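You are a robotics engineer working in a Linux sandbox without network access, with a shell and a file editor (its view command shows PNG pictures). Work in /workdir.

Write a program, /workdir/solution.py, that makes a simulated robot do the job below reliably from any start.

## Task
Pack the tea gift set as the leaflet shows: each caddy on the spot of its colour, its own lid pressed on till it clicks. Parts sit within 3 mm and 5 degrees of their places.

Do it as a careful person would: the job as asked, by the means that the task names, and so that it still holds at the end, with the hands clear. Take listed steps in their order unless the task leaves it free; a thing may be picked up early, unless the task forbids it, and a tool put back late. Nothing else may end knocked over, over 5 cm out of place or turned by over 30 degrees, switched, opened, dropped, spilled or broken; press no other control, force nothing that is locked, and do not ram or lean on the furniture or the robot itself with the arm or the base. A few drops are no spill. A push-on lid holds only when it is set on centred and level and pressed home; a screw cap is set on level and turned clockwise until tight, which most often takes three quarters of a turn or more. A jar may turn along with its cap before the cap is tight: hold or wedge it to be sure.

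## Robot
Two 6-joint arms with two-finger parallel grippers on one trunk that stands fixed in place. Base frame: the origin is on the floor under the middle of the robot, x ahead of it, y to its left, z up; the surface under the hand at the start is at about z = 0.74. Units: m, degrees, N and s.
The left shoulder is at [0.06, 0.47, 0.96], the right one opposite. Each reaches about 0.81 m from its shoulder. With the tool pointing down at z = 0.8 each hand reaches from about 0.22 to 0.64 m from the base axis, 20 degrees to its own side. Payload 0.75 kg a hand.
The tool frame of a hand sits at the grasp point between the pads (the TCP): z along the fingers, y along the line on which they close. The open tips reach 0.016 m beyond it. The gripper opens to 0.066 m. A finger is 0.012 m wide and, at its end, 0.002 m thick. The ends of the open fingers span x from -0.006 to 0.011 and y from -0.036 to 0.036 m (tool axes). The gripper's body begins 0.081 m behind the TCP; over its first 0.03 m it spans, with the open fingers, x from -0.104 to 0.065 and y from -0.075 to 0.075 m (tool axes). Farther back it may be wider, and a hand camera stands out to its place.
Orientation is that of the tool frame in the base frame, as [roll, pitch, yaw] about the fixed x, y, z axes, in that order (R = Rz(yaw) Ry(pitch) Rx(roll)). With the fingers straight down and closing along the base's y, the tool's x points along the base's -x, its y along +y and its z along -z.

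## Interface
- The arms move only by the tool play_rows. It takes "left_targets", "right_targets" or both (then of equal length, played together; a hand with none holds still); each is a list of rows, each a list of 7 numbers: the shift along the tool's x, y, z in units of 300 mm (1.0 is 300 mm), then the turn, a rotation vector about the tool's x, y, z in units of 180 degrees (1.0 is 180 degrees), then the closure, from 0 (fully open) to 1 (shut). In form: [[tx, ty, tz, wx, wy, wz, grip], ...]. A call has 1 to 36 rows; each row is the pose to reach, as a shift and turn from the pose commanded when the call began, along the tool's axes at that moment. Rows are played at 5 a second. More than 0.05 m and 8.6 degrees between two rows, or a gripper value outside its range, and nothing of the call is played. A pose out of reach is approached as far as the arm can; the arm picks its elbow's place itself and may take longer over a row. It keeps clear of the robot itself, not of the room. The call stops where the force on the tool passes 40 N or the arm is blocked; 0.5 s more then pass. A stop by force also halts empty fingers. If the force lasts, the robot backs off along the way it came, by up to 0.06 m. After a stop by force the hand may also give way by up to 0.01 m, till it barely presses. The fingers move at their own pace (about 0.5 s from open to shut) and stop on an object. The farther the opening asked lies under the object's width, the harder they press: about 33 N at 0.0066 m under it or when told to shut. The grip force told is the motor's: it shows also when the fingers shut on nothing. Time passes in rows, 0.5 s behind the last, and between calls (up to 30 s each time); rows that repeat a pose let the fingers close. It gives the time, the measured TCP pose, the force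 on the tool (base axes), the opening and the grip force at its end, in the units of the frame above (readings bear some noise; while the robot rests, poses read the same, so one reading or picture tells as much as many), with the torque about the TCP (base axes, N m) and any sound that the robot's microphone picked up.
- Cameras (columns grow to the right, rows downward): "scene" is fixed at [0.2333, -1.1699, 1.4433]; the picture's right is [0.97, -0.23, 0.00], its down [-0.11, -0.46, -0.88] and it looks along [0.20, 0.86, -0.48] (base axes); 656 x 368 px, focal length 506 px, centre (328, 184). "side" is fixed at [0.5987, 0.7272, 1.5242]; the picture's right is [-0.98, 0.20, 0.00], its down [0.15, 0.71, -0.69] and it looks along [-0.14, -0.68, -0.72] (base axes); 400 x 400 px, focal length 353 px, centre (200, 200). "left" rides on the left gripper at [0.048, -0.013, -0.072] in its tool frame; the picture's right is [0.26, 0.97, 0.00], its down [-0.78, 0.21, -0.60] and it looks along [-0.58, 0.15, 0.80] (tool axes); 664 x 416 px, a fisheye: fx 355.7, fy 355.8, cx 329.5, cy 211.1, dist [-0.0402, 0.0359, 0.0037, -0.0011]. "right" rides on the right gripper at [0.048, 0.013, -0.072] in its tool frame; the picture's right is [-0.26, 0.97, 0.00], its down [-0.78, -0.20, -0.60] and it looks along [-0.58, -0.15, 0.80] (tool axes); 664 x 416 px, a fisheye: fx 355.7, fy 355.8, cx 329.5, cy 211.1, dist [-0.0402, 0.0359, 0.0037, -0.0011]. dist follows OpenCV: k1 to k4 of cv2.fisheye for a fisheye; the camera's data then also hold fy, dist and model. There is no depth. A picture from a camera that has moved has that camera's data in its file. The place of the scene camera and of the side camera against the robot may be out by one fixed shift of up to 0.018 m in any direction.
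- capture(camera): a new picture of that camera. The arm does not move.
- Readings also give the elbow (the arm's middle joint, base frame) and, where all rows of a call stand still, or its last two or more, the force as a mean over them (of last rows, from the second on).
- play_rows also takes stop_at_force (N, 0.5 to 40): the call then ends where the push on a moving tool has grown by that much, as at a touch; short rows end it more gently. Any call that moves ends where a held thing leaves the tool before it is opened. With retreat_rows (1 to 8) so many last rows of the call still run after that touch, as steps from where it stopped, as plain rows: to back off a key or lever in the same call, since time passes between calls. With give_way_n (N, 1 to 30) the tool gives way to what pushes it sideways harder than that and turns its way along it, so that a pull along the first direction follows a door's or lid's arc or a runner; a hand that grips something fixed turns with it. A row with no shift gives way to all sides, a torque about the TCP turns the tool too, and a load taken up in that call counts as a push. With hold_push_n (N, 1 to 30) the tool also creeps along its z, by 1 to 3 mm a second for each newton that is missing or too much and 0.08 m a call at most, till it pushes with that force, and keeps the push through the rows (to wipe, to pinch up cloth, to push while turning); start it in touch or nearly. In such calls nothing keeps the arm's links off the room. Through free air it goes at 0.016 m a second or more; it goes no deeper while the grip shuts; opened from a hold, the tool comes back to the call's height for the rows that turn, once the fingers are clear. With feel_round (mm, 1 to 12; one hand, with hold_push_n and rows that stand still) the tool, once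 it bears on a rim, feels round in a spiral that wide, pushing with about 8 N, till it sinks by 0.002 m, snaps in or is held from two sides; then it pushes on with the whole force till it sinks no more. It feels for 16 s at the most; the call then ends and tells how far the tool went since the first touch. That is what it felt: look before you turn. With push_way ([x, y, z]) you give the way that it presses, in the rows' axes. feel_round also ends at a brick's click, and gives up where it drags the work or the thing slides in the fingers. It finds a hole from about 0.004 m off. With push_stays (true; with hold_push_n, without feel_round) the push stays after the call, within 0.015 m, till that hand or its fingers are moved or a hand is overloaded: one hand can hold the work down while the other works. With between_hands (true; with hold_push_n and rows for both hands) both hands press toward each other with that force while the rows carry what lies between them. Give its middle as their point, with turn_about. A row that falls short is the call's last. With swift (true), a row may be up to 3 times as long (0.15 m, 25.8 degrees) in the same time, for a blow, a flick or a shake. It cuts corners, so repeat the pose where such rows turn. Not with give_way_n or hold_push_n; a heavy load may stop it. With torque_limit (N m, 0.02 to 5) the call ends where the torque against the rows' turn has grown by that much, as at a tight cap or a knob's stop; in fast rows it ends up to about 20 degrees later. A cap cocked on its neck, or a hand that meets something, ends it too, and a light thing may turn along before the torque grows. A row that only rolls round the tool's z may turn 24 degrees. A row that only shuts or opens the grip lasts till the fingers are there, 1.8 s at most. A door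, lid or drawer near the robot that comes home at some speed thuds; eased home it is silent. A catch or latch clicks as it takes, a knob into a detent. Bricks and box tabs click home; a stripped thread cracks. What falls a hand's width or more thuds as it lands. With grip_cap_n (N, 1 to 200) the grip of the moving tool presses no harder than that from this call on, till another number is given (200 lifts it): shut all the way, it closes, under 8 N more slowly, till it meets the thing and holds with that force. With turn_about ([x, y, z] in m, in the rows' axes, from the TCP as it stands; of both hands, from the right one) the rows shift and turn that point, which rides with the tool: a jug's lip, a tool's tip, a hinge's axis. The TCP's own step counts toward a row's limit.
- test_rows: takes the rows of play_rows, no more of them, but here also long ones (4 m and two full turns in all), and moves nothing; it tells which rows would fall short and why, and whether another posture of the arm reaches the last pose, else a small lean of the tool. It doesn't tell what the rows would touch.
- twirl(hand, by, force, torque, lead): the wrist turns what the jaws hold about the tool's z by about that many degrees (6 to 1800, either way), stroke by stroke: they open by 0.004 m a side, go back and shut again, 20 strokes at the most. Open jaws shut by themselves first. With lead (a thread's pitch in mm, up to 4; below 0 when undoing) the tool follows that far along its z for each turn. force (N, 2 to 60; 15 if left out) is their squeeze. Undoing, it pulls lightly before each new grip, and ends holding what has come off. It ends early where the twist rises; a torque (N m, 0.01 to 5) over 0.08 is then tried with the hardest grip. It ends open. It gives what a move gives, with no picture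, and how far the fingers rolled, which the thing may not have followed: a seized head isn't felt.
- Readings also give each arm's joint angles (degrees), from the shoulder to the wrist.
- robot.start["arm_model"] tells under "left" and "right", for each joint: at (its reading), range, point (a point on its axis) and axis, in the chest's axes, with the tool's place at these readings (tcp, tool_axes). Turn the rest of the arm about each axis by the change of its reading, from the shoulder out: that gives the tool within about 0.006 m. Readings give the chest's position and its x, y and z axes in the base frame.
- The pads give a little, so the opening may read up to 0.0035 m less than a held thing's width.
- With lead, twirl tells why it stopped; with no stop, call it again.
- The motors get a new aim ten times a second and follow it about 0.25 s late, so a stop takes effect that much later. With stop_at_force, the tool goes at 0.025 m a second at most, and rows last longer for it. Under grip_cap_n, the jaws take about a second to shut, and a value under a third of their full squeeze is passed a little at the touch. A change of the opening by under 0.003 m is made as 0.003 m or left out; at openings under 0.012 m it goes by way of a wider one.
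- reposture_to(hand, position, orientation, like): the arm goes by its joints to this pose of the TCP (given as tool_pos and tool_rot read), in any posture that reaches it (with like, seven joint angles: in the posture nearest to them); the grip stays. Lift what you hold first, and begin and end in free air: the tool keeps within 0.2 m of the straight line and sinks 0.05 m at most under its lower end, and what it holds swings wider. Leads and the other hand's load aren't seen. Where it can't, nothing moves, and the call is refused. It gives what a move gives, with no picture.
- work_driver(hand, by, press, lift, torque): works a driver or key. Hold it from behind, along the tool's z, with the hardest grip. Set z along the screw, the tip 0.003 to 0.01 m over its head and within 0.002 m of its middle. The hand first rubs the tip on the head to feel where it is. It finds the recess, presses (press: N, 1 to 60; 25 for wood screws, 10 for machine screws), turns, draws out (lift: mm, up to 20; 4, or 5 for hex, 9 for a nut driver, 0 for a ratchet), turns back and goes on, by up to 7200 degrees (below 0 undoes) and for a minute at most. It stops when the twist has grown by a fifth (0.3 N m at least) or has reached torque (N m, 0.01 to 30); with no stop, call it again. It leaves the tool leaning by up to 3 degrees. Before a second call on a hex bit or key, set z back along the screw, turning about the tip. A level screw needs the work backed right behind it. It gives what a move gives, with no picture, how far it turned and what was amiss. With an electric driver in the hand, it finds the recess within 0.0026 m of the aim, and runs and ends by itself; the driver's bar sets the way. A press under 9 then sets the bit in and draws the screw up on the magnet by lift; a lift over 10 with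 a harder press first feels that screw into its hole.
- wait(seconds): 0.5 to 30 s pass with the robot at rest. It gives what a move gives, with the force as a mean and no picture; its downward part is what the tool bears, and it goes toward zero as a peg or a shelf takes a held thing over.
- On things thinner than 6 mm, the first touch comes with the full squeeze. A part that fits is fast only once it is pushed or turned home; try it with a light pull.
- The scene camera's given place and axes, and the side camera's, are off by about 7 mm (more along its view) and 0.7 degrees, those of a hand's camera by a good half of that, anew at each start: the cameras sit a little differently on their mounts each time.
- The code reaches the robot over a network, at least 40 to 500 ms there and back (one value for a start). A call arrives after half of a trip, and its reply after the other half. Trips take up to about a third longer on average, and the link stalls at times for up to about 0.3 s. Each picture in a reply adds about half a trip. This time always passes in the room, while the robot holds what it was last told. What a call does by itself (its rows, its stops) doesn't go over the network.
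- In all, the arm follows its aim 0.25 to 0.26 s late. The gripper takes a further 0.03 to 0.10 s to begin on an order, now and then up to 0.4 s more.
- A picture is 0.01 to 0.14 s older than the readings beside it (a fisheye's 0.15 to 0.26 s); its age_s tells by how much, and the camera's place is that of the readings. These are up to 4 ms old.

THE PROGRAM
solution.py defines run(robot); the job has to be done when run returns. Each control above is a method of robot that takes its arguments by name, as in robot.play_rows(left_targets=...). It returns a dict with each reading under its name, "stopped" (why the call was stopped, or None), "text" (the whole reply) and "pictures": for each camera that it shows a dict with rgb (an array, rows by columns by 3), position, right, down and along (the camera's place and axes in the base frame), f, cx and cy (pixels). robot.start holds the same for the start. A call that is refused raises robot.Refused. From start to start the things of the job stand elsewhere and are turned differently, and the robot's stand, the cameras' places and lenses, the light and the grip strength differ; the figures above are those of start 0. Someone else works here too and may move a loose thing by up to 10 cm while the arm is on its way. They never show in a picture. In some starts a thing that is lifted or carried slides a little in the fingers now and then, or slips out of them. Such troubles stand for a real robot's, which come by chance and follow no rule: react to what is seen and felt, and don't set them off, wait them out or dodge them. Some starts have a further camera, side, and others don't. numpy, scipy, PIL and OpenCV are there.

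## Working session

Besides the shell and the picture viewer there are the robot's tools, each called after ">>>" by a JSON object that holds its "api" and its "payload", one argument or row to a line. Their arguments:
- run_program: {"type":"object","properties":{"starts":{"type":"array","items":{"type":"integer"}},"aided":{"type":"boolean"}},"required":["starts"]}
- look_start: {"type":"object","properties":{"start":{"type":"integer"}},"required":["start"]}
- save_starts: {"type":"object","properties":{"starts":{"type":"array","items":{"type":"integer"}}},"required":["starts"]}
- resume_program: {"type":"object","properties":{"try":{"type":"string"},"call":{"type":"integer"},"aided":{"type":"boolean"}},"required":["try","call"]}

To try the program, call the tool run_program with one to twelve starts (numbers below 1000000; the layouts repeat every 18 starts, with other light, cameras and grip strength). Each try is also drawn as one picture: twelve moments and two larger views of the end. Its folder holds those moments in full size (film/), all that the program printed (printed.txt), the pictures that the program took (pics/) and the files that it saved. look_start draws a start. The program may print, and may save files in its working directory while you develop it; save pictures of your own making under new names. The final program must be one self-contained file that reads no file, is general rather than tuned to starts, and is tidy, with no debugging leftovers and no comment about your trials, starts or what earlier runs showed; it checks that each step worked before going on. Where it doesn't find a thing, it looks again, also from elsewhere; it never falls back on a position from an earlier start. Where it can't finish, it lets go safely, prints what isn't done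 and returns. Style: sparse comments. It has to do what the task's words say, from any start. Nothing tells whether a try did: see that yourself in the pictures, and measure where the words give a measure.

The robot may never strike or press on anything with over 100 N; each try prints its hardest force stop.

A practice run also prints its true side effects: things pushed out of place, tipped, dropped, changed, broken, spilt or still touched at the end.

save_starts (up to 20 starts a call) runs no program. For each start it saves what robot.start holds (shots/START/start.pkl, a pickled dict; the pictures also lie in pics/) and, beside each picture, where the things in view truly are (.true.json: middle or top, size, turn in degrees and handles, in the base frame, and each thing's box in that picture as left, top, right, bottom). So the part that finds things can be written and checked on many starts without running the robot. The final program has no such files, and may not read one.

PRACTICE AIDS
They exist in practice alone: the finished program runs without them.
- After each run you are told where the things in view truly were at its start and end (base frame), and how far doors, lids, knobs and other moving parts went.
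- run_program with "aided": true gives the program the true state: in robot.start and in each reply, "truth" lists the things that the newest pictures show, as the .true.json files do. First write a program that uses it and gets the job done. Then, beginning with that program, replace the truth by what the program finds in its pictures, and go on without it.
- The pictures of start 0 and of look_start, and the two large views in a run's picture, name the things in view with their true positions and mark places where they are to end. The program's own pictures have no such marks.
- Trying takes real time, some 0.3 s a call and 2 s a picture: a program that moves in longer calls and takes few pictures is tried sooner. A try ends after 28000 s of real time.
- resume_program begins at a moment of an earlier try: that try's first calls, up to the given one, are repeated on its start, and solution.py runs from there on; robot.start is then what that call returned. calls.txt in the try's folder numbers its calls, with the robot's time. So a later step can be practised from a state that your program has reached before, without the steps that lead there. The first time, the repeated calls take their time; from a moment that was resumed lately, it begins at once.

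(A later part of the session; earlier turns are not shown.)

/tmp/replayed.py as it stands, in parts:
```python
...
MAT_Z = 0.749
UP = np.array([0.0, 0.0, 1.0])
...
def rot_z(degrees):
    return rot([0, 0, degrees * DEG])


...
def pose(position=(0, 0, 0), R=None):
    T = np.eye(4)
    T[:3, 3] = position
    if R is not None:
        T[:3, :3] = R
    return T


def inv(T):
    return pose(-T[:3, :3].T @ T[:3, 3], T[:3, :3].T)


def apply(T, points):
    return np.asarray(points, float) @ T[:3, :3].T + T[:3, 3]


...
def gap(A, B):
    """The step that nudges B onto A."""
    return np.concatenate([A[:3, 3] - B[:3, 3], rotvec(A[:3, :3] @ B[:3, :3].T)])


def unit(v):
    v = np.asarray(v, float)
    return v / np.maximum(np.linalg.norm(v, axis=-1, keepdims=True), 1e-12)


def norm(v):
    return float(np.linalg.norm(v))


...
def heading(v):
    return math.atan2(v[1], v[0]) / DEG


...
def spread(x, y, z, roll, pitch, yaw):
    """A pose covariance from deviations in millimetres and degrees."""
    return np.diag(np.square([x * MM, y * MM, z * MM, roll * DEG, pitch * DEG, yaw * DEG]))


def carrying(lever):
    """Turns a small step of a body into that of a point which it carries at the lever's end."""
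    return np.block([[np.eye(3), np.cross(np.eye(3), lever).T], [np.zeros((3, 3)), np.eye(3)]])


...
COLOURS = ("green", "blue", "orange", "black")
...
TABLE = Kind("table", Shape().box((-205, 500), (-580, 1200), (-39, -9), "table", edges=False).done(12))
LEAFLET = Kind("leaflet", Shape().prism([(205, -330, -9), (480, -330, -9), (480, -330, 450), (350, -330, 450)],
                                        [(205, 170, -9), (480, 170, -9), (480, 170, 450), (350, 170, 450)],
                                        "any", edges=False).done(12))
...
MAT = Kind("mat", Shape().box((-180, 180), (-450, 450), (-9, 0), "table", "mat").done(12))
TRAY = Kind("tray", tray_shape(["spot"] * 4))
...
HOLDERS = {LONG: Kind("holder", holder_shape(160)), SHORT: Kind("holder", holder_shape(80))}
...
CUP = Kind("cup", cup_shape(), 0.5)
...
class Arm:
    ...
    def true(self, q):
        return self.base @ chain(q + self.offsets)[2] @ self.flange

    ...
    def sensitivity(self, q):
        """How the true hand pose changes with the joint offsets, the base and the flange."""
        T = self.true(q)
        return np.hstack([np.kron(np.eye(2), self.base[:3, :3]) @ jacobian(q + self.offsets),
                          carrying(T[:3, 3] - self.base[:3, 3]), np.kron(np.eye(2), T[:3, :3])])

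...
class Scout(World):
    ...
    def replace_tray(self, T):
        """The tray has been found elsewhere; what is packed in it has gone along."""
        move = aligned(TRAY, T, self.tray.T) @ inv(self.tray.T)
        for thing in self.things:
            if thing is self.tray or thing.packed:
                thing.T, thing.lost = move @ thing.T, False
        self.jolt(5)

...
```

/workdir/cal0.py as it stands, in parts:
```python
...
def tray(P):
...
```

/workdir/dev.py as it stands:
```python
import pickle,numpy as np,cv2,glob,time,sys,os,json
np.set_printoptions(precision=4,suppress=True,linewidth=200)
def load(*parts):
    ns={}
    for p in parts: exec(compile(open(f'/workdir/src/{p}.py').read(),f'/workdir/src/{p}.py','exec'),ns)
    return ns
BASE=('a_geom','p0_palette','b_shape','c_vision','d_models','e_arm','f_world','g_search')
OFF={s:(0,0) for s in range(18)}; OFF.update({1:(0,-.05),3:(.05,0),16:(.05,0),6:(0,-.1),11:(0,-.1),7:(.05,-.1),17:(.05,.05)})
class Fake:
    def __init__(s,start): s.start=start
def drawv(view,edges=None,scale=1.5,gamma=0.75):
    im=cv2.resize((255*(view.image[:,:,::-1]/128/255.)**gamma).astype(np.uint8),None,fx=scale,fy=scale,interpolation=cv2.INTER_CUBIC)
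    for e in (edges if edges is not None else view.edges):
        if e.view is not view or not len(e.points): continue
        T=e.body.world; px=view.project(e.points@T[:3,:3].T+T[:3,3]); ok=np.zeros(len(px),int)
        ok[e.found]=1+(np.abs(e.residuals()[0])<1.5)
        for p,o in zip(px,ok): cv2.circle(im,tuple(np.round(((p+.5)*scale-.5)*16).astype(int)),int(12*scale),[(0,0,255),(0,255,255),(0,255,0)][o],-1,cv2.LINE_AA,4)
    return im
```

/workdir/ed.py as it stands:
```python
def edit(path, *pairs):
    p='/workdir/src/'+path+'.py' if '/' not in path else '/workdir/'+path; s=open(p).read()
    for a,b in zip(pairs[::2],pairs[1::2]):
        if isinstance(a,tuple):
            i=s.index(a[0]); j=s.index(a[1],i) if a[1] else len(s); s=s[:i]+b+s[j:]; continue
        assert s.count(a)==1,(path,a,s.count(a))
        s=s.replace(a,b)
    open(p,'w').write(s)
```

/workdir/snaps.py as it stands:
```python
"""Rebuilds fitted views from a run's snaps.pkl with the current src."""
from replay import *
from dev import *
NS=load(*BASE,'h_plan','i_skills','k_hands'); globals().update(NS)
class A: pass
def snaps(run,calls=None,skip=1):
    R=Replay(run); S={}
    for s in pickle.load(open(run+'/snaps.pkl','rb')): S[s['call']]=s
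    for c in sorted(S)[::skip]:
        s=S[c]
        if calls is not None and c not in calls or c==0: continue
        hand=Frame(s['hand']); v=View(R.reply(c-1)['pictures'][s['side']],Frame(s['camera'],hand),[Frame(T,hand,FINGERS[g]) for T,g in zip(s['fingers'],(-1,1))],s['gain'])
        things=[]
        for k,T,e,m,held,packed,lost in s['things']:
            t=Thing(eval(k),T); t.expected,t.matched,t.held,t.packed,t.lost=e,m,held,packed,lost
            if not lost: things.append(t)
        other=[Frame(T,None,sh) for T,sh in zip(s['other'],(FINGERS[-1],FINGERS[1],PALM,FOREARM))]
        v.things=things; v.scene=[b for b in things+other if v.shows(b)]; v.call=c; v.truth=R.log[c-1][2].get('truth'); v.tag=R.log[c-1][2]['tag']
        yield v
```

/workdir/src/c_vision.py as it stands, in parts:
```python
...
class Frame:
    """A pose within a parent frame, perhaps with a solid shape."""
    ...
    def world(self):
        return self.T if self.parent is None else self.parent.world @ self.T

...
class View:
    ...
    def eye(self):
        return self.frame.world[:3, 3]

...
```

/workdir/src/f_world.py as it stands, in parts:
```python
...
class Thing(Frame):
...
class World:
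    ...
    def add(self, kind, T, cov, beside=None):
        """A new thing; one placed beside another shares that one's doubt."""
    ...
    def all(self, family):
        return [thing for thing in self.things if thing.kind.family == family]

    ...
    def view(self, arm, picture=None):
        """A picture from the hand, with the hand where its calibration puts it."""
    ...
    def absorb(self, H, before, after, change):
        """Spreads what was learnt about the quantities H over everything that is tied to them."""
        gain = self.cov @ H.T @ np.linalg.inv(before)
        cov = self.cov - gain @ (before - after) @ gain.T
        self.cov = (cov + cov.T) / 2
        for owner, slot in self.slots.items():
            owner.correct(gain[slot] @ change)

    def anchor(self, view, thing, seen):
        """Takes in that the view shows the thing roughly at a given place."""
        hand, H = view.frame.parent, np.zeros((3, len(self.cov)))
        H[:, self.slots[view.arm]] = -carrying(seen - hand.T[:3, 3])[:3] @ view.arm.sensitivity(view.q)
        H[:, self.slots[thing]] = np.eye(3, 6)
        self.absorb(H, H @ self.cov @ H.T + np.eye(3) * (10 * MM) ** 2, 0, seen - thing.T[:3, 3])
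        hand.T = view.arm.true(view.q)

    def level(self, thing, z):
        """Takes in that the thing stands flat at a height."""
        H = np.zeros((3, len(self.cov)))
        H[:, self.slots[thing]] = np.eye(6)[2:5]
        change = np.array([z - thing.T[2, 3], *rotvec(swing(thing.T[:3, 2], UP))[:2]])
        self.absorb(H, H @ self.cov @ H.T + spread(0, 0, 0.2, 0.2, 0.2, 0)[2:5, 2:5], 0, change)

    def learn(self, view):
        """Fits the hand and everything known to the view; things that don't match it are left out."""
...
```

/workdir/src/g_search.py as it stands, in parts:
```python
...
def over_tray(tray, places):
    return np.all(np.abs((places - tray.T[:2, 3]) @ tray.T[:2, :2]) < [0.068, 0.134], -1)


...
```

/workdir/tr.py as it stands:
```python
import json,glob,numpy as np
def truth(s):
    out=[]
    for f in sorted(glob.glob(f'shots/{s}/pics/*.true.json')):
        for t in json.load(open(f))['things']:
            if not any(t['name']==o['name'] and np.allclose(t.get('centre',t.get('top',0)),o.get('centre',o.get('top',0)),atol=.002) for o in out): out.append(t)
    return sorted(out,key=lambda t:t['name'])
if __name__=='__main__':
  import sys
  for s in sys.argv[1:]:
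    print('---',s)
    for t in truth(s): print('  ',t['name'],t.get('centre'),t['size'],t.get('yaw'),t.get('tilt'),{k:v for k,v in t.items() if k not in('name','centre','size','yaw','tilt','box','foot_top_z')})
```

```bash
cd /workdir && export OMP_NUM_THREADS=1 && python - <<'E'
from ed import edit
edit('f_world',
('    def anchor(self','    def level('),
'''    def anchor(self, view, thing, seen):
        """Takes in that the view shows the thing roughly at a given pose."""
        hand, H = view.frame.parent, np.zeros((6, len(self.cov)))
        H[:, self.slots[view.arm]] = -carrying(seen[:3, 3] - hand.T[:3, 3]) @ view.arm.sensitivity(view.q)
        H[:, self.slots[thing]] = np.eye(6)
        self.absorb(H, H @ self.cov @ H.T + spread(4, 4, 4, 1, 1, 1), 0, gap(seen, thing.T))
        hand.T = view.arm.true(view.q)

''')
edit('i_skills',
('            if self.tray is None:\n','            self.learn(view)\n            if self.tray.matched'),
'''            flat = pose([*found[0][:2, 3], MAT_Z], rot_z(heading(found[0][:, 0])))
            if self.tray is None:
                self.tray = self.add(TRAY, flat, spread(40, 40, 0.01, 0.001, 0.001, 5))
                self.mat = self.add(MAT, flat @ pose([-0.055, 0, 0]), spread(4, 4, 0.01, 0.001, 0.001, 0.5), self.tray)
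                self.surroundings += [Thing(kind, pose(), self.mat) for kind in (TABLE, LEAFLET)]
            elif self.tray.lost:
                self.replace_tray(flat)
            self.anchor(view, self.tray, found[0])
''')
edit('g_search',
'''        if apart and share > (0.3 if kind in HOLDERS else 0.45):''',
'''        if apart and share > (0.3 if kind in HOLDERS else 0.7 if world.tray is None else 0.45):''')
E
grep -n "" runs/021_start52/dev.txt | sed -n '/PICK green caddy/,$p' | cut -c1-170 | head -90
```

```text
79:[159 379s] PICK green caddy left lean 35 x -3 cost 0.5 final at [691. 274. 778.] q [-17.  52.  64.   0.  30.  -6.]
80:[162 390s]  watch 115/118 moved [-0.4 -0.3 -0.  -0.  -0.   0. ] est-true [-0.3  0.2  0.3] tilt 0.2/0
81:[164 392s]  watch 104/113 moved [-0.  0. -0. -0. -0.  0.] est-true [-0.4  0.3  0.3] tilt 0.2/0
82:[167 397s]   settle 3 [1.1 1.3] [-0.1 -0.4 -0.1]
83:[168 398s]   jaws 40 -> 46.5 32.6 [-0.4  0.6 -0.2  0.   0.4  0.1]
84:[170 400s]  hold 89/110 moved [ 0.3  0.2  0.1 -0.3 -0.   0.2] w 46.5 est-true [-0.3  0.4  0.4] tilt 0.5/1
85:[172 405s]  hold 83/110 moved [-0.   0.  -0.1 -0.  -0.   0. ] w 46.5 est-true [-0.1  0.7 -0.1] tilt 0.2/0
86:[174 409s]   settle 2 [0.8 0.7] [-0.2 -0.1  0.1]
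87:[175 409s]  hold 74/92 moved [ 0.5 -0.2 -0.6  0.2  0.3 -0.1] w 46.5 est-true [-1.   1.1  0.3] tilt 0.2/0
88:[176 410s]   settle 1 [0.5 1.8] [-0.1  0.1  0.2]
89:[177 412s]   jaws 64 -> 64.7 0.1 [-0.9  0.1 -2.3  0.1 -0.  -0.6]
90:[179 414s]  released 88/99 off [ 1.4 -0.6  0.1 -0.   0.   0. ] est-true [ 0.5  0.4 -0.3] tilt 0.1/0
91:[179 414s] SITS green caddy [1.6 0.  0. ] 88/99 est-true [ 0.5  0.4 -0.4] tilt 0.0/0
92:[179 414s] PICK blue caddy left lean 0 x 4 cost 3.4 relay [388.  61. 749.] at [556. 448. 774.] q [  6.  43.  79. -23.  63.  -0.]
93:[181 420s]  watch 69/69 moved [-0.2 -0.4 -0.6  0.6  0.4 -0. ] est-true [ 0.1  0.  -0.4] tilt 17.8/18
94:[183 422s]  watch 75/79 moved [-0.2  0.   0.6 -0.1 -0.1  0. ] est-true [-0.1  0.1  0.1] tilt 17.9/18
95:[185 426s]   settle 2 [1.2 1.1] [-0.3  0.2  0. ]
96:[186 427s]   jaws 40 -> 46.5 32.7 [ 0.1  0.5  0.1  0.  -0.1 -0. ]
97:[188 429s]  hold 77/96 moved [-0.2  0.3 -2.  -0.3 -0.8 -0. ] w 46.5 est-true [-0.7  1.4  1.6] tilt 17.7/17
98:[190 437s]  hold 72/90 moved [ 0.1  0.1 -0.3 -0.1  0.1  0. ] w 46.5 est-true [-0.4  1.2  1.2] tilt 0.1/0
99:[191 440s]   settle 1 [0.1 0.7] [ 0.1  0.2 -0. ]
100:[192 440s]  hold 79/93 moved [-0.1 -0.1  0.9  0.2  0.1 -0. ] w 46.5 est-true [-0.7  0.5  1.1] tilt 0.3/0
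101:[193 442s]   settle 1 [1.  2.1] [-0.1  0.   0.1]
102:[194 444s]   jaws 64 -> 64.4 0.0 [-1.1 -0.2 -3.1 -0.  -0.4 -0. ]
103:[196 446s]  released 73/73 off [ 1.6 -0.3 -0.  -0.   0.  -0. ] est-true [-0.2 -0.3 -0.4] tilt 0.0/0
104:[196 446s] PICK blue caddy right lean 53 x -7 cost 1.9 final at [389.  61. 778.] q [ 72.  59.  59. -60.  61. 105.]
105:[199 459s]  watch 101/107 moved [ 0.6  0.3  0.1  0.  -0.  -0. ] est-true [ 0.3 -0.1 -0.3] tilt 0.0/0
106:[201 463s]  watch 89/99 moved [-0.5  0.2  0.2  0.  -0.  -0. ] est-true [-0.2 -0.  -0.1] tilt 0.1/0
107:[203 467s]   settle 2 [0.6 0.2] [ 0.  -0.1 -0.4]
108:[204 468s]   jaws 40 -> 46.8 32.8 [-0.1 -0.1  0.1  0.  -0.  -0.1]
109:[206 470s]  hold 46/70 moved [-0.4  0.4 -0.4 -0.1 -1.3  0.3] w 46.8 est-true [-1.3  1.1  0.1] tilt 1.5/0
110:[208 478s]  hold 44/68 moved [ 0.6 -0.1 -0.5  0.2  0.4 -0.2] w 46.8 est-true [-1.5 -0.8  0.6] tilt 0.6/2
111:[210 482s]   settle 2 [ 1.  -1.4] [ 0.   0.3 -0. ]
112:[211 482s]  hold 37/52 moved [ 0.6 -0.  -0.7  0.1  0.3 -0.1] w 46.8 est-true [-1.4 -1.5  0. ] tilt 0.5/1
113:[212 484s]   settle 1 [0.8 2. ] [ 0.1 -0.1  0.1]
114:[213 486s]   jaws 65 -> 64.7 0.1 [-0.2  0.5  0.2  0.2  0.  -0. ]
115:[215 488s]  released 79/89 off [ 2.3  1.   0.3  0.   0.  -0. ] est-true [ 0.3 -0.  -0.1] tilt 0.1/0
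116:[217 502s]  vantage left blue caddy True [578.  48. 868.]
117:[220 515s]  vantage right blue caddy True [559. -20. 872.]
118:[221 515s] NOT SEATED blue caddy [3.  0.1 0. ] 80/94 est-true [ 0.8  0.2 -0.3] tilt 0.1/0
119:[221 515s] TROUBLE the blue caddy doesn't sit in its place
120:[223 529s]  vantage left tray True [519.  16. 870.]
121:[226 542s]  vantage right tray True [511. -41. 887.]
122:[227 542s] AUDIT [('long di', 0.3, '114/133'), ('short d', 1.0, '47/49'), ('short d', 0.9, '38/41'), ('short d', 0.9, '32/34'), ('green c', 1.3, '0/0'), ('blue ca', 3
123:[227 542s] PICK orange caddy left lean 0 x 4 cost 2.1 relay [437.  61. 749.] at [488. 207. 778.] q [-31.  41.  77.  -2.  62.  -3.]
124:[230 554s] TROUBLE something has moved
125:[231 559s]  vantage left tray True [503.   7. 868.]
126:[234 572s]  vantage right tray True [535. -60. 868.]
127:[235 572s] AUDIT [('long di', 0.3, '123/147'), ('short d', 1.0, '53/56'), ('short d', 0.9, '46/61'), ('short d', 0.9, '33/35'), ('green c', 1.8, '0/0'), ('blue ca', 2
128:[242 589s] FOUND [('orange c', 542, 155, 0)] missing [] 1s
129:[242 589s] PICK black caddy left lean 10 x 2 cost 1.9 relay [388.  61. 749.] at [643. 450. 775.] q [  4.  52.  59. -19.  62.  -7.]
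130:[244 596s]  watch 82/93 moved [ 0.4 -0.8 -0.3 -0.4 -0.5  0. ] est-true [0.1 0.1 0.1] tilt 16.7/16
131:[246 598s]  watch 91/112 moved [-0.1  0.3  1.2  0.1 -0.5  0. ] est-true [-0.3  0.4  1.4] tilt 16.6/16
132:[248 601s]   settle 2 [1.  0.3] [ 0.1  0.3 -0.1]
133:[249 603s]   jaws 40 -> 46.8 32.8 [ 0.5 -0.  -0.1  0.2 -0.2  0.1]
134:[251 605s]  hold 83/105 moved [ 0.   0.  -0.1 -0.2  0.   0. ] w 46.8 est-true [0.  1.2 1.3] tilt 16.1/16
135:[253 613s]  hold 91/101 moved [-0.1 -0.3  0.7  0.4  0.3 -0.1] w 46.8 est-true [-1.   0.4  0.5] tilt 0.9/1
136:[255 617s]   settle 2 [0.6 0.8] [-0.2 -0.1 -0.1]
137:[256 617s]  hold 76/103 moved [-0.1 -0.2  0.4  0.2 -0.1 -0. ] w 46.8 est-true [-0.7  0.4 -0.1] tilt 0.4/1
138:[257 619s]   settle 1 [0.4 1.4] [-0.1  0.3  0. ]
139:[258 620s]   jaws 65 -> 64.7 0.1 [ 0.2 -0.9 -0.9 -0.1 -0.5 -0. ]
140:[260 622s]  released 91/103 off [ 0.3  0.1 -0.   0.   0.   0. ] est-true [-0.4  0.4 -0.4] tilt 0.0/0
141:[260 622s] PICK black caddy right lean 28 x -2 cost 0.3 final at [388.  61. 778.] q [57. 47. 70.  4. 35. -3.]
142:[263 635s]  watch 99/106 moved [ 0.1  0.6  0.  -0.  -0.   0. ] est-true [-0.3  0.9 -0.4] tilt 0.0/0
143:[265 638s]  watch 114/117 moved [-0.2 -0.   0.1 -0.   0.   0. ] est-true [-0.4  1.  -0.3] tilt 0.0/0
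144:[267 642s]   settle 2 [0.8 0.3] [0.3 0.4 0.1]
145:[268 644s]   jaws 40 -> 46.5 32.3 [-0.1 -1.2 -0.3 -0.4  0.1 -0.1]
146:[270 646s]  hold 86/103 moved [ 0.6 -0.4 -0.9  0.5  0.  -0.3] w 46.5 est-true [-0.3 -0.   0.4] tilt 0.9/1
147:[272 652s]  hold 85/100 moved [ 0.2 -0.1 -0.2  0.1  0.3 -0.1] w 46.5 est-true [ 0.1  0.2 -0.1] tilt 0.5/0
148:[273 656s]   settle 1 [0.6 0.3] [ 0.1  0.1 -0.3]
149:[274 656s]  hold 81/91 moved [ 0.2  0.  -0.2 -0.   0.2  0. ] w 46.5 est-true [-0.5 -0.5  0.1] tilt 0.2/0
150:[280 664s]   settle 6 [1.  2.1] [0.2 0.1 0.2]
151:[281 666s]   jaws 64 -> 64.4 0.0 [-1.6 -0.  -0.7 -0.   0.5  0.1]
152:[283 668s]  released 85/96 off [ 1.   0.6  0.  -0.  -0.   0. ] est-true [ 0.   0.6 -0.4] tilt 0.0/0
153:[283 668s] SITS black caddy [1.2 0.  0. ] 85/96 est-true [ 0.   0.6 -0.4] tilt 0.0/0
154:[283 668s] PICK blue caddy right lean 53 x -7 cost 2.4 final at [629.  16. 786.] q [ 38.  65.  44.  19.  19. -21.]
155:[285 671s]  watch 81/89 moved [-0.6 -0.1 -0.   0.  -0.  -0. ] est-true [-0.3 -0.1  0.1] tilt 0.1/0
156:[287 674s]  watch 76/89 moved [ 0.1 -0.2  0.1  0.  -0.  -0. ] est-true [-0.3 -0.4  0.2] tilt 0.1/0
157:[288 677s]   settle 1 [ 1.2 -1.1] [0.1 0.3 0.1]
158:[289 679s]   jaws 40 -> 46.5 32.7 [-0.   0.8  0.5 -0.  -0.2 -0.1]
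159:[291 681s]  hold 48/71 moved [-1.8 -0.1  0.4  0.9 -2.6 -0.5] w 46.5 est-true [-1.1 -0.3  0.8] tilt 2.6/0
160:[291 681s] TROUBLE the blue caddy can't be set down in this grip
161:[291 681s] TROUBLE the blue caddy can't be set down in this grip
162:[291 681s] TROUBLE the blue caddy can't be set down in this grip
163:[294 692s]  hold 58/76 moved [ 0.6 -0.1 -0.2  0.1  0.7 -0.1] w 46.5 est-true [-0.9  1.5  1.3] tilt 1.2/3
164:[295 694s]   settle 1 [2.2 0.6] [ 0.5  0.1 -0.3]
165:[296 694s]  hold 57/73 moved [ 0.1  0.1  0.1 -0.1  0.4  0.1] w 46.5 est-true [-1.7  1.7  0.8] tilt 0.9/2
166:[303 703s]   settle 7 [1.7 2.5] [-0.3 -0.2  0.2]
167:[304 705s]   jaws 64 -> 64.7 0.1 [-0.1 -0.  -0.   0.   0.   0. ]
168:[306 707s]  released 79/112 off [1.4 0.7 0.2 0.  0.  0. ] est-true [-0.9 -0.8 -0.2] tilt 0.0/0
```

```bash
cd /workdir && sed -n '/PICK .* caddy/,$p' runs/021_start53/dev.txt | cut -c1-170 | head -100; cat t20.py t36.py
```

```text
[230 517s] PICK green caddy left lean 28 x -2 cost 0.4 final at [534. 245. 778.] q [-22.  33.  99. -26.  24.  47.]
[233 530s]  watch 98/102 moved [ 0.  -0.3 -0.  -0.   0.   0. ] est-true [-1.4  1.2  0.2] tilt 0.1/0
[235 532s]  watch 88/103 moved [-0.  0.  0. -0.  0.  0.] est-true [-1.3  1.3  0.2] tilt 0.2/0
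[237 536s]   settle 2 [ 0.8 -0.9] [ 0.4  0.9 -0.7]
[238 538s]   jaws 40 -> 46.5 22.9 [ 0.4  0.5  0.2  0.1 -0.1  0. ]
[240 539s]  hold 83/94 moved [ 0.1  0.  -0.9 -0.2  0.   0.1] w 46.5 est-true [-1.6  1.3  1.1] tilt 0.1/1
[242 545s]  hold 85/97 moved [ 0.1  0.2  0.2 -0.2  0.2  0.1] w 46.5 est-true [-2.  1. -0.] tilt 0.2/0
[243 547s]   settle 1 [ 0.9 -0.6] [ 0.4  0.2 -0.1]
[244 547s]  hold 68/87 moved [ 0.5 -0.  -0.6 -0.   0.3  0. ] w 46.5 est-true [-2.4  0.9  0.6] tilt 0.6/0
[251 557s]   settle 7 [1. 2.] [-0.1 -0.1 -0.2]
[252 558s]   jaws 64 -> 64.5 0.1 [-0.2 -0.   0.2 -0.1  0.1 -0. ]
[254 560s]  released 84/101 off [ 0.7 -1.8  0.1  0.   0.   0. ] est-true [-1.3  0.2 -0.3] tilt 0.0/0
[255 564s]  vantage left green caddy True [611. 177. 870.]
[256 564s] SITS green caddy [1.8 0.  0. ] 81/96 est-true [-1.4  0.3 -0.4] tilt 0.0/0
[256 564s] PICK blue caddy left lean 35 x -3 cost 1.2 final at [574. 330. 778.] q [ -3.  53.  63. -34.  76. 116.]
[258 569s]  watch 110/112 moved [ 0.   0.1 -0.   0.  -0.  -0. ] est-true [-0.8  1.4  0.4] tilt 0.1/0
[260 572s]  watch 110/113 moved [ 0.1  0.1 -0.   0.   0.  -0. ] est-true [-0.7  1.5  0.4] tilt 0.2/0
[261 575s]   settle 1 [0.4 0.1] [ 0.4 -0.2  0. ]
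[262 576s]   jaws 40 -> 46.5 22.4 [-0.5 -0.4 -0.4 -0.4  0.4 -0.1]
[264 578s]  hold 77/91 moved [-0.3 -0.  -0.5  0.   0.2 -0. ] w 46.5 est-true [-1.   1.4  0.1] tilt 0.2/0
[266 584s]  hold 74/93 moved [ 0.4 -0.1 -0.2 -0.1  0.1  0. ] w 46.8 est-true [-2.5  1.2  0.1] tilt 0.4/0
[268 588s]   settle 2 [ 1.  -0.3] [-0.1  0.1  0.1]
[269 588s]  hold 66/88 moved [ 0.2 -0.  -0.2 -0.   0.1  0. ] w 46.5 est-true [-3.3  1.   0.1] tilt 0.2/0
[270 590s]   settle 1 [0.9 1.8] [-0.1 -0.   0. ]
[271 592s]   jaws 64 -> 64.5 0.0 [ 0.2  0.1 -1.7  0.  -0.1  0.1]
[273 594s]  released 66/85 off [ 0.7 -2.4  0.1  0.   0.   0. ] est-true [-2.3 -0.4 -0.3] tilt 0.0/0
[274 597s]  vantage left blue caddy True [595. 104. 864.]
[277 611s]  vantage right blue caddy True [585.   1. 867.]
[278 611s] NOT SEATED blue caddy [2.  0.1 0. ] 67/82 est-true [-1.8  0.4 -0.3] tilt 0.0/0
[278 611s] TROUBLE the blue caddy doesn't sit in its place
[280 625s]  vantage left tray True [536.  81. 902.]
[283 638s]  vantage right tray True [530. -31. 877.]
[284 638s] AUDIT [('long di', 0.1, '108/118'), ('short d', 0.7, '56/58'), ('short d', 0.7, '56/56'), ('short d', 0.2, '24/27'), ('green c', 1.5, '31/34'), ('blue ca', 2.0
[284 638s] PICK orange caddy left lean 0 x 4 cost 2.7 relay [409. 110. 749.] at [482. 323. 778.] q [-20.  33.  95.   1.  53.  -3.]
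[287 650s]  watch 69/71 moved [ 0.  -0.1  0.   0.   0.  -0. ] est-true [-0.4  1.9  0.2] tilt 0.0/0
[289 652s]  watch 70/83 moved [-0.6  0.1  0.   0.  -0.   0. ] est-true [-0.9  2.   0.3] tilt 0.0/0
[290 654s]   settle 1 [ 1.  -0.8] [-0.1  0.   0.1]
[291 656s]   jaws 40 -> 46.8 22.8 [-0.1 -0.  -0.2  0.1  0.1 -0.1]
[293 658s]  hold 80/95 moved [ 0.1  0.1 -0.7 -0.1 -0.4  0. ] w 46.8 est-true [-1.   1.9  1. ] tilt 0.4/0
[295 663s]  hold 73/96 moved [-0.2 -0.2  0.7  0.3 -0.1  0. ] w 46.8 est-true [-2.7  2.8  0.7] tilt 0.3/1
[296 666s]   settle 1 [0.6 0.4] [-0.2  0.1 -0. ]
[297 666s]  hold 69/90 moved [ 0.  -0.1 -0.5  0.2  0.1 -0. ] w 46.8 est-true [-2.7  2.3  0.7] tilt 0.4/0
[304 676s]   settle 7 [1.9 2.3] [-0.2 -0.2  0.2]
[305 677s]   jaws 65 -> 64.7 0.0 [-0.7  0.4 -1.4  0.1  0.1 -0.1]
[307 679s]  released 65/72 off [ 2.6  0.2  0.  -0.   0.  -0. ] est-true [-1.4  1.8 -0.4] tilt 0.0/0
[307 679s] PICK orange caddy right lean 47 x -6 cost 1.1 final at [411. 110. 777.] q [ 48.  66.  43.  48.  53. -79.]
[310 692s]  watch 95/102 moved [-0.1  0.3  0.1 -0.   0.  -0. ] est-true [-1.5  2.2 -0.3] tilt 0.0/0
[312 694s]  watch 104/111 moved [ 0.2 -0.4  0.1  0.  -0.  -0. ] est-true [-1.2  1.8 -0.1] tilt 0.0/0
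[315 700s]   settle 3 [ 0.5 -1. ] [-0.   0.2 -0.2]
[316 701s]   jaws 40 -> 46.5 23.0 [ 0.5  0.9  0.2  0.3 -0.2  0. ]
[318 703s]  hold 83/100 moved [-0.7  0.2  0.2 -0.2 -0.6  0.2] w 46.5 est-true [-1.5  0.8  0.4] tilt 1.0/1
[320 710s]  hold 73/90 moved [ 1.6  0.   1.7 -0.  -0.5  0. ] w 46.5 est-true [-2.9 -0.3  0.1] tilt 0.3/1
[322 714s]   settle 2 [2.3 0.2] [-0.1  0.3  0.1]
[323 714s]  hold 60/82 moved [ 0.2  0.1 -0.1 -0.1  0.2  0.1] w 46.5 est-true [-2.5 -1.1  0.7] tilt 0.5/1
[330 724s]   settle 7 [1.9 4. ] [ 0.1 -0.1 -0. ]
[331 725s]   jaws 64 -> 64.5 0.0 [-0.   0.  -0.2 -0.  -0.   0.1]
[333 727s]  released 92/95 off [ 1.3  2.   0.1 -0.   0.  -0. ] est-true [-1.6 -0.  -0.3] tilt 0.0/0
[334 732s]  vantage right orange caddy True [582. -49. 876.]
[337 745s]  vantage left orange caddy True [551.  40. 883.]
[338 745s] NOT SEATED orange caddy [2.1 0.1 0.1] 72/87 est-true [-1.6 -0.5 -0.3] tilt 0.0/0
[338 745s] TROUBLE the orange caddy doesn't sit in its place
[339 749s]  vantage left tray True [500.  41. 872.]
[342 762s]  vantage right tray True [513. -13. 884.]
[343 762s] AUDIT [('long di', 0.1, '115/123'), ('short d', 0.7, '22/44'), ('short d', 0.7, '45/47'), ('short d', 0.2, '32/35'), ('green c', 1.6, '4/4'), ('blue ca', 2.0, 
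[343 762s] PICK black caddy left lean 0 x 4 cost 2.0 relay [409. 110. 749.] at [362. 357. 778.] q [-21.  15. 126.   1.  38.  -5.]
[346 773s]  watch 68/73 moved [ 0.2 -0.1 -0.   0.   0.  -0. ] est-true [-0.2  3.   0.6] tilt 0.3/0
[348 776s]  watch 63/78 moved [-0.3  0.2  0.  -0.  -0.  -0. ] est-true [-0.5  3.2  0.6] tilt 0.3/0
[349 778s]   settle 1 [ 0.8 -0.3] [ 0.1 -0.3 -0. ]
[350 780s]   jaws 40 -> 46.8 22.8 [-0.1  0.  -0.4 -0.1 -0.1  0. ]
[352 781s]  hold 73/97 moved [-0.1 -0.2  0.3  0.4 -0.2  0. ] w 46.8 est-true [-0.8  3.1 -0.1] tilt 0.5/0
[354 788s]  hold 83/98 moved [ 0.  -0.1  0.2  0.1  0.  -0. ] w 46.8 est-true [-2.5  1.9 -0.1] tilt 0.2/0
[355 791s]   settle 1 [ 0.9 -1.2] [-0.2  0.1  0.1]
[356 791s]  hold 75/98 moved [-0.5  0.2  0.  -0.2 -0.4  0. ] w 46.8 est-true [-2.3  1.8  0.5] tilt 0.6/0
[357 793s]   settle 1 [1.2 1.9] [-0.1 -0.   0.1]
[358 794s]   jaws 65 -> 64.7 0.1 [-0.4 -0.6 -2.1 -0.1  0.1  0. ]
[360 797s]  released 64/75 off [ 0.4  1.4  0.  -0.   0.   0. ] est-true [-1.5  2.1 -0.4] tilt 0.0/0
[360 797s] PICK black caddy right lean 35 x -3 cost 0.5 final at [409. 111. 777.] q [59. 56. 56. -0. 32.  0.]
[363 810s]  watch 104/108 moved [ 0.2  0.4  0.  -0.  -0.   0. ] est-true [-1.3  2.5 -0.4] tilt 0.0/0
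[365 812s]  watch 109/112 moved [-0.1 -0.1  0.1  0.  -0.   0. ] est-true [-1.3  2.5 -0.3] tilt 0.0/0
[367 816s]   settle 2 [ 1.  -0.5] [-0.1  0.2 -0.1]
[368 818s]   jaws 40 -> 46.8 23.4 [-0.   0.1  0.2  0.   0.   0. ]
[370 819s]  hold 92/97 moved [-0.3 -0.3 -0.7  0.4 -0.5 -0.3] w 46.8 est-true [-1.9  2.3  0.7] tilt 0.8/0
[372 826s]  hold 79/97 moved [ 0.2  0.1 -0.1 -0.1  0.1  0.1] w 46.8 est-true [-3.  -0.2  0.2] tilt 0.5/0
[376 832s]   settle 4 [ 1.3 -0.4] [ 0.1  0.4 -0.2]
[377 832s]  hold 58/71 moved [ 0.1  0.1 -0.3 -0.1  0.   0. ] w 46.8 est-true [-3.4 -0.6  0.6] tilt 0.4/1
[378 834s]   settle 1 [0.7 1.8] [-0.2  0.   0.2]
[379 836s]   jaws 65 -> 64.7 0.0 [-0.4 -0.2  0.  -0.1  0.2  0.1]
[381 838s]  released 75/85 off [ 0.2 -0.1  0.   0.  -0.   0. ] est-true [-2.8 -0.1 -0.4] tilt 0.1/0
[381 838s] SITS black caddy [0.3 0.  0. ] 75/85 est-true [-2.7 -0.1 -0.4] tilt 0.0/0
[381 838s] PICK blue caddy left lean 35 x -3 cost 1.6 final at [625.  60. 786.] q [-32.  65.  36. -20.  49.  39.]
[384 851s]  watch 73/95 moved [-0.2  0.   0.  -0.   0.   0. ] est-true [-2.4 -0.   0.1] tilt 0.1/0
[386 854s]  watch 70/93 moved [-0.1  0.3  0.   0.   0.  -0. ] est-true [-2.7  0.2  0.1] tilt 0.1/0
[387 856s]   settle 1 [ 0.4 -1.5] [ 0.1  0.1 -0.2]
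[388 858s]   jaws 40 -> 46.8 22.8 [-0.3  0.2  0.2  0.1  0.2  0. ]
[390 860s]  hold 72/91 moved [ 0.4 -0.  -0.6 -0.1  0.5  0.2] w 46.8 est-true [-2.9  0.6 -0.2] tilt 1.4/1
[392 863s]  hold 76/96 moved [-0.2  0.   0.3 -0.  -0.1  0. ] w 46.8 est-true [-2.2  0.5  0.5] tilt 0.2/0
[396 869s]   settle 4 [1.7 0.1] [ 0.1 -0.   0. ]
[397 869s]  hold 65/85 moved [ 0.2 -0.1 -0.1  0.   0.2  0. ] w 46.8 est-true [-2.3  0.1 -0.4] tilt 0.1/0
[399 873s]   settle 2 [0.9 1.4] [ 0.2  0.  -0.2]
[400 874s]   jaws 65 -> 64.7 0.0 [ 0.   0.1  0.1  0.  -0.1 -0. ]
from dev import *
globals().update(load(*BASE,'h_plan'))
from tr import truth
def build(s):
    start=pickle.load(open(f'shots/{s}/start.pkl','rb')); w=World(Fake(start)); o=np.array([*OFF[s],MAT_Z]); c=spread(1,1,1,1,1,1)
    w.tray=w.add(TRAY,pose(o+[.54,-.02,0]),c); w.mat=w.add(MAT,w.tray.T@pose([-.055,0,0]),c); w.surroundings+=[Thing(TABLE,pose(),w.mat),Thing(LEAFLET,pose(),w.mat)]
    for t in truth(s):
        n=t['name'].split(); p=np.array(t['centre'])
        if 'divider' in n:
            k=LONG if 'long' in n else SHORT; T=pose([*p[:2],MAT_Z],rot_z(t['yaw'])); w.add(k,T,c); w.add(HOLDERS[k],T,c)
        elif 'cover' in n: w.add(COVER,pose([*p[:2],MAT_Z],rot_z(t['yaw'])),c)
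        else:
            k=CUP if 'cup' in n else LIDS[n[0]] if 'lid' in n else CADDIES[n[0]]
            if t['tilt']>45: T=lying_poses(k,w,p[None,:2])[0 if p[0]>.7 else 4]
            else:
                T=standing_poses(k,w,p[None,:2])[0]
                for _ in range(3): T=standing_poses(k,w,(T[:3,3]+p-apply(T,k.shape.middle))[None,:2])[0] if t['tilt']>1 else T
            w.add(k,T,c)
    return w
def setq(arm,T): arm.q=arm.joints(T); arm.hand=Frame(T)
def sim(s):
    w=build(s); tr=w.tray.T; by=lambda k:[t for t in w.things if t.kind is k]
    jobs=[(by(LONG)[0],tr@pose([0,0,.008],rot_z(90)))]+[(t,tr@pose([0,k*.066,.008])) for t,k in zip(by(SHORT)[::-1],(-1,0,1))]
    for F,z in((CADDIES,.008),(LIDS,.0555)): jobs+=[(by(F[c])[0],tr@pose([.033,(1.5-k)*.066,z])) for k,c in enumerate(COLOURS) if by(F[c])]
    jobs+=[(t,tr@pose([-.033,(k-1.5)*.066,.008])) for k,t in enumerate(sorted(by(CUP),key=lambda t:t.T[1,3]))]+[(by(COVER)[0],tr@pose([0,0,.008],rot_z(90)))]
    out=[]; t00=time.time(); worst=0
    for th,goal in jobs:
        o=th.kind.name.split()[-1][:3]+':'
        for n in range(4):
            t0=time.time(); hop=route(w,th,goal,lambda:0); worst=max(worst,time.time()-t0)
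            if hop is None: o+='NONE'; break
            arm=hop.arm; o+=f"{arm.side[0]}{180-tilt_of(hop.grip.T):.0f}({hop.cost:.1f})"
            ob=Obstacles(w.standing(th)); setq(arm,shifted(hop.hand,UP*rise_for(th.kind,False))); arm.width=hop.grip.width
            th.T=inv(hop.hand)@th.T; th.parent=arm.hand; arm.held=th; r=rise_for(th.kind,hop.final)
            c,H=stance(arm,th.kind,hop.target,inv(th.T),arm.width,r,ob); t0=time.time(); p=way_to(arm,shifted(H,r*UP),ob) if H is not None else None; worst=max(worst,time.time()-t0)
            if p is None: o+='!WAY'
            arm.held=None; th.parent=None; th.T=hop.target
            if hop.final: break
        th.T=goal; out.append(o)
    print(s,' '.join(out),f'[{time.time()-t00:.0f}s {worst:.1f}]',flush=True)
if __name__=='__main__':
    for s in sys.argv[1:]: sim(int(s))
import t20
from t20 import *
wt=t20.way_to
def way(arm,T,obs):
    r=wt(arm,T,obs)
    if r is None and arm.held:
        end=arm.joints(T); print('from',np.degrees(arm.q).round(),'to',np.degrees(end).round(), arm.true(arm.q)[:3,3].round(3), T[:3,3].round(3))
        points, margins = hand_skin(arm.width); load = apply(arm.held.T, arm.held.shape.skin(0.015))
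        points, margins = np.vstack([points, load]), np.concatenate([margins, np.full(len(load), 2 * MM)])
        ends = [(H[:3, 3], obs.slack(H, points, margins) - 3 * MM, apply(H, points)[:, 2].min() - 3 * MM) for H in (arm.true(arm.q), T)]
        print(ends)
        for path in paths(arm,T):
            out=[]
            for i,q in enumerate(path):
                H=arm.true(q); need = min(0.014, *(room + 0.15 * norm(H[:2, 3] - at[:2]) for at, room, _ in ends))
                floor = min(MAT_Z + 0.075, *(low + max(0.0, norm(H[:2, 3] - at[:2]) - 0.025) for at, _, low in ends))
                a,b=apply(H, points)[:, 2].min() - floor, obs.slack(H, points, margins) - need
                if a<0 or b<0: out.append((i,round(a*1e3),round(b*1e3)))
            print(len(path),out[:8])
    return r
t20.way_to=way
sim(int(sys.argv[1]))
```

```bash
cd /workdir && export OMP_NUM_THREADS=1 && cat > t46.py <<'E'
"""in-hand estimate at the last look before set-down: first / middle / last in-hand pose against truth"""
from snaps import *
np.set_printoptions(precision=1,suppress=True,linewidth=220)
out={}
for run in sorted(glob.glob('runs/0[12]*')):
    if not os.path.exists(run+'/snaps.pkl') or run<'runs/019' or run.endswith('41'): continue
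    log=pickle.load(open(run+'/calls.pkl','rb'))[1]; S=pickle.load(open(run+'/snaps.pkl','rb')); eps=[]; cur=None
    for s in S:
        held=[t for t in s['things'] if t[4]]
        if not held: cur=None; continue
        k=held[0][0]
        if k[:3] not in('CAD','LID','CUP'): continue
        if cur is None or cur[0]!=k: cur=(k,[]); eps.append(cur)
        cur[1].append(s)
    for k,L in eps:
        L=[s for s in L if s['side']==L[0]['side']]; s=L[-1]; rep=log[s['call']-1][2]
        if 'line_up' not in rep['tag'] or not rep.get('truth'): continue
        kind=eval(k); tray=[t[1] for t in s['things'] if t[0]=='TRAY'][0]
        C=[t for t in rep['truth'] if all(x in t['name'] for x in kind.name.split()) and ('lid' in t['name'])==(kind.family=='lid')]
        ld=[t for t in rep['truth'] if 'long' in t['name']]
        if not C or not ld: continue
        lo=[t[1] for t in s['things'] if t[0]=='LONG'][0]
        o=tray[:3,3]; true=np.array([.54+.05*round((o[0]-.54)/.05),-.02+.05*round((o[1]+.02)/.05),MAT_Z]); true[:2]=ld[0]['centre'][:2]
        row=[]
        for e in (L[0],L[min(1,len(L)-1)],s):
            T=s['hand']@inv(e['hand'])@[t[1] for t in e['things'] if t[4]][0]
            c=apply(inv(tray),apply(T,kind.shape.middle)); 
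            if not over_tray(Frame(tray),apply(T,kind.shape.middle)[:2]): break
            c=c+true-np.r_[apply(inv(tray),lo[:3,3])[:2],0]; t=min(C,key=lambda t:norm(t['centre']-c)); d=(c-t['centre'])*1e3
            a=unit(s['hand'][:3,1]*[1,1,0]); row.append([d@np.cross(a,UP),d@a,d[2]])
        if len(row)==3: out.setdefault(kind.family,[]).append(row)
for f,R in out.items():
    R=np.array(R); print(f,len(R)); 
    for i,n in enumerate(('first','second','last')): print('  ',n,'median',np.median(R[:,i],0),'xy err pct',np.percentile(np.linalg.norm(R[:,i,:2],axis=1),[50,80,95]),'z',np.percentile(np.abs(R[:,i,2]),[50,80,95]))
E
python t46.py
```

```text
caddy 50
   first median [-0.   0.1  0.1] xy err pct [0.6 1.  1.3] z [0.3 0.5 0.8]
   second median [-0.   0.1  0.2] xy err pct [0.7 1.1 1.3] z [0.3 0.5 0.8]
   last median [-0.3  0.   0.1] xy err pct [0.7 1.3 1.6] z [0.2 0.5 0.7]
lid 30
   first median [-0.3 -0.1 -0.2] xy err pct [0.7 0.9 1.1] z [0.2 0.7 1. ]
   second median [-0.4 -0.1 -0.2] xy err pct [0.7 0.9 1.2] z [0.2 0.6 0.9]
   last median [-0.4 -0.  -0.2] xy err pct [0.7 1.  1.2] z [0.3 0.6 0.9]
cup 40
   first median [-0.4 -0.1 -0. ] xy err pct [0.6 1.1 1.4] z [0.3 0.6 1.7]
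   second median [-0.4 -0.1 -0. ] xy err pct [0.8 1.2 1.6] z [0.3 0.5 0.8]
   last median [-0.4 -0.1 -0. ] xy err pct [0.7 1.  1.4] z [0.3 0.5 0.6]
```

```bash
cd /workdir && export OMP_NUM_THREADS=1 && python - <<'E'
from ed import edit
edit('./t20.py',"for k,c in enumerate(COLOURS) if by(F[c])]","for k,c in [(k,COLOURS[k]) for k in ORD] if by(F[c])]",
"for k,t in enumerate(sorted(by(CUP),key=lambda t:t.T[1,3]))]","for k,t in [(k,sorted(by(CUP),key=lambda t:t.T[1,3])[k]) for k in ORD]]",
"def build(s):","ORD=[int(c) for c in os.environ.get('ORD','1203')]\ndef build(s):")
E
(ORD=0123 python t20.py 0 3 7 16 17 6 > /tmp/a.txt &  ORD=1203 python t20.py 0 3 7 16 17 6 > /tmp/b.txt; wait); cat /tmp/a.txt /tmp/b.txt
```

```text
0 div:r20(0.8) div:r10(0.4) div:r20(0.7) div:l20(0.5) cad:l20(0.2) cad:l28(1.1) cad:l0(1.8)r28(0.3) cad:l0(1.7)r20(0.2) lid:l20(0.2) lid:l35(0.9) lid:l47(1.3) cup:l53(1.9) cup:l35(0.7) cup:l20(0.2) cup:l10(0.2) cov:r31(0.7) [8s 0.5]
3 div:r28(1.6) div:r20(0.5) div:r35(1.1) div:l28(0.8) cad:l35(0.5) cad:l0(3.6)r53(2.1) cad:l0(2.1)r35(0.6) cad:l0(1.8)r28(0.3) lid:l28(0.5) lid:l41(0.9) lid:l0(2.0)r35(0.5) cup:r35(0.6) cup:l41(0.8) cup:l28(0.5) cup:l130(3.5)l35(2.1)l20(0.2) cov:r39(1.1) [11s 1.1]
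7 div:r20(0.6) div:r0(0.4) div:r10(0.5) div:r28(0.8) cad:l28(2.5)r41(0.8) cad:l10(1.9)r28(0.4) cad:r20(0.2) cad:r47(1.3) lid:l53(1.5) lid:l10(1.9)r28(0.4) lid:l10(1.7)r20(0.2) cup:l41(2.1)r10(0.1) cup:r20(0.2) cup:l20(1.8)r20(0.2) cup:r35(0.5) cov:r21(0.4) [11s 0.7]
16 div:r28(1.6) div:r20(0.5) div:r35(1.1) div:l28(0.8) cad:l35(0.5) cad:l0(3.6)r53(2.1) cad:l0(2.0)r35(0.5) cad:l10(1.9)r28(0.3) lid:l28(0.5) lid:l41(0.9) lid:l0(2.0)r35(0.5) cup:r28(0.5) cup:l41(0.7) cup:l28(0.5) cup:l20(0.2) cov:r39(1.1) [9s 0.6]
17 div:r41(3.2) div:r28(0.9) div:l35(1.0) div:l20(0.5) cad:l28(0.4) cad:l35(1.2) cad:l0(2.6)r47(1.1) cad:l0(2.0)r35(0.5) lid:l28(0.4) lid:l35(0.6) lid:l47(1.4) cup:r35(0.6) cup:l28(0.6) cup:l20(0.2) cup:l35(2.1)l10(0.1) cov:r46(2.2) [8s 0.7]
6 div:r0(0.4) div:r0(0.3) div:r0(0.3) div:r10(0.5) cad:l35(0.8) cad:l0(1.7)r20(0.2) cad:r10(0.1) cad:r20(0.2) lid:l35(0.7) lid:l0(1.7)r20(0.2) lid:l0(1.5)r10(0.0) cup:r10(0.1) cup:l28(1.9)r10(0.1) cup:r28(0.4) cup:l28(0.3) cov:r15(0.3) [14s 0.9]
0 div:r20(0.8) div:r10(0.4) div:r20(0.7) div:l20(0.5) cad:l28(0.6) cad:l0(1.8)r28(0.3) cad:l20(0.2) cad:l0(1.7)r20(0.2) lid:l35(0.9) lid:l47(1.3) lid:l20(0.2) cup:l35(0.7) cup:l20(0.2) cup:l0(1.7)r10(0.2) cup:l10(0.2) cov:r31(0.7) [11s 0.9]
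3 div:r28(1.6) div:r20(0.5) div:r35(1.1) div:l28(0.8) cad:l41(0.9) cad:l0(2.1)r35(0.6) cad:l35(0.5) cad:l0(1.8)r28(0.3) lid:l41(0.9) lid:l0(2.0)r35(0.5) lid:l28(0.5) cup:l41(0.8) cup:l28(0.5) cup:r35(0.6) cup:l130(3.5)l35(2.1)l20(0.2) cov:r39(1.1) [10s 1.1]
7 div:r20(0.6) div:r0(0.4) div:r10(0.5) div:r28(0.8) cad:l10(1.9)r28(0.4) cad:r20(0.2) cad:NONE cad:r47(1.3) lid:l10(1.9)r28(0.4) lid:l10(1.7)r20(0.2) lid:l53(1.5) cup:r20(0.2) cup:l20(1.8)r20(0.2) cup:l41(2.1)r10(0.1) cup:r35(0.5) cov:r21(0.4) [9s 0.8]
16 div:r28(1.6) div:r20(0.5) div:r35(1.1) div:l28(0.8) cad:l41(0.9) cad:l0(2.0)r35(0.5) cad:l35(0.5) cad:l10(1.9)r28(0.3) lid:l41(0.9) lid:l0(2.0)r35(0.5) lid:l28(0.5) cup:l41(0.7) cup:l28(0.5) cup:r28(0.5) cup:l20(0.2) cov:r39(1.1) [7s 0.6]
17 div:r41(3.2) div:r28(0.9) div:l35(1.0) div:l20(0.5) cad:l35(0.6) cad:l0(2.6)r47(1.1) cad:l28(0.4) cad:l0(2.0)r35(0.5) lid:l35(0.6) lid:l47(1.4) lid:l28(0.4) cup:l28(0.6) cup:l20(0.2) cup:r35(0.6) cup:l35(2.1)l10(0.1) cov:r46(2.2) [7s 1.0]
6 div:r0(0.4) div:r0(0.3) div:r0(0.3) div:r10(0.5) cad:l0(1.7)r20(0.2) cad:r10(0.1) cad:l35(0.8) cad:r20(0.2) lid:l0(1.7)r20(0.2) lid:l0(1.5)r10(0.0) lid:l35(0.7) cup:l28(1.9)r10(0.1) cup:r28(0.4) cup:r10(0.1) cup:l28(0.3) cov:r15(0.3) [15s 1.1]
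```

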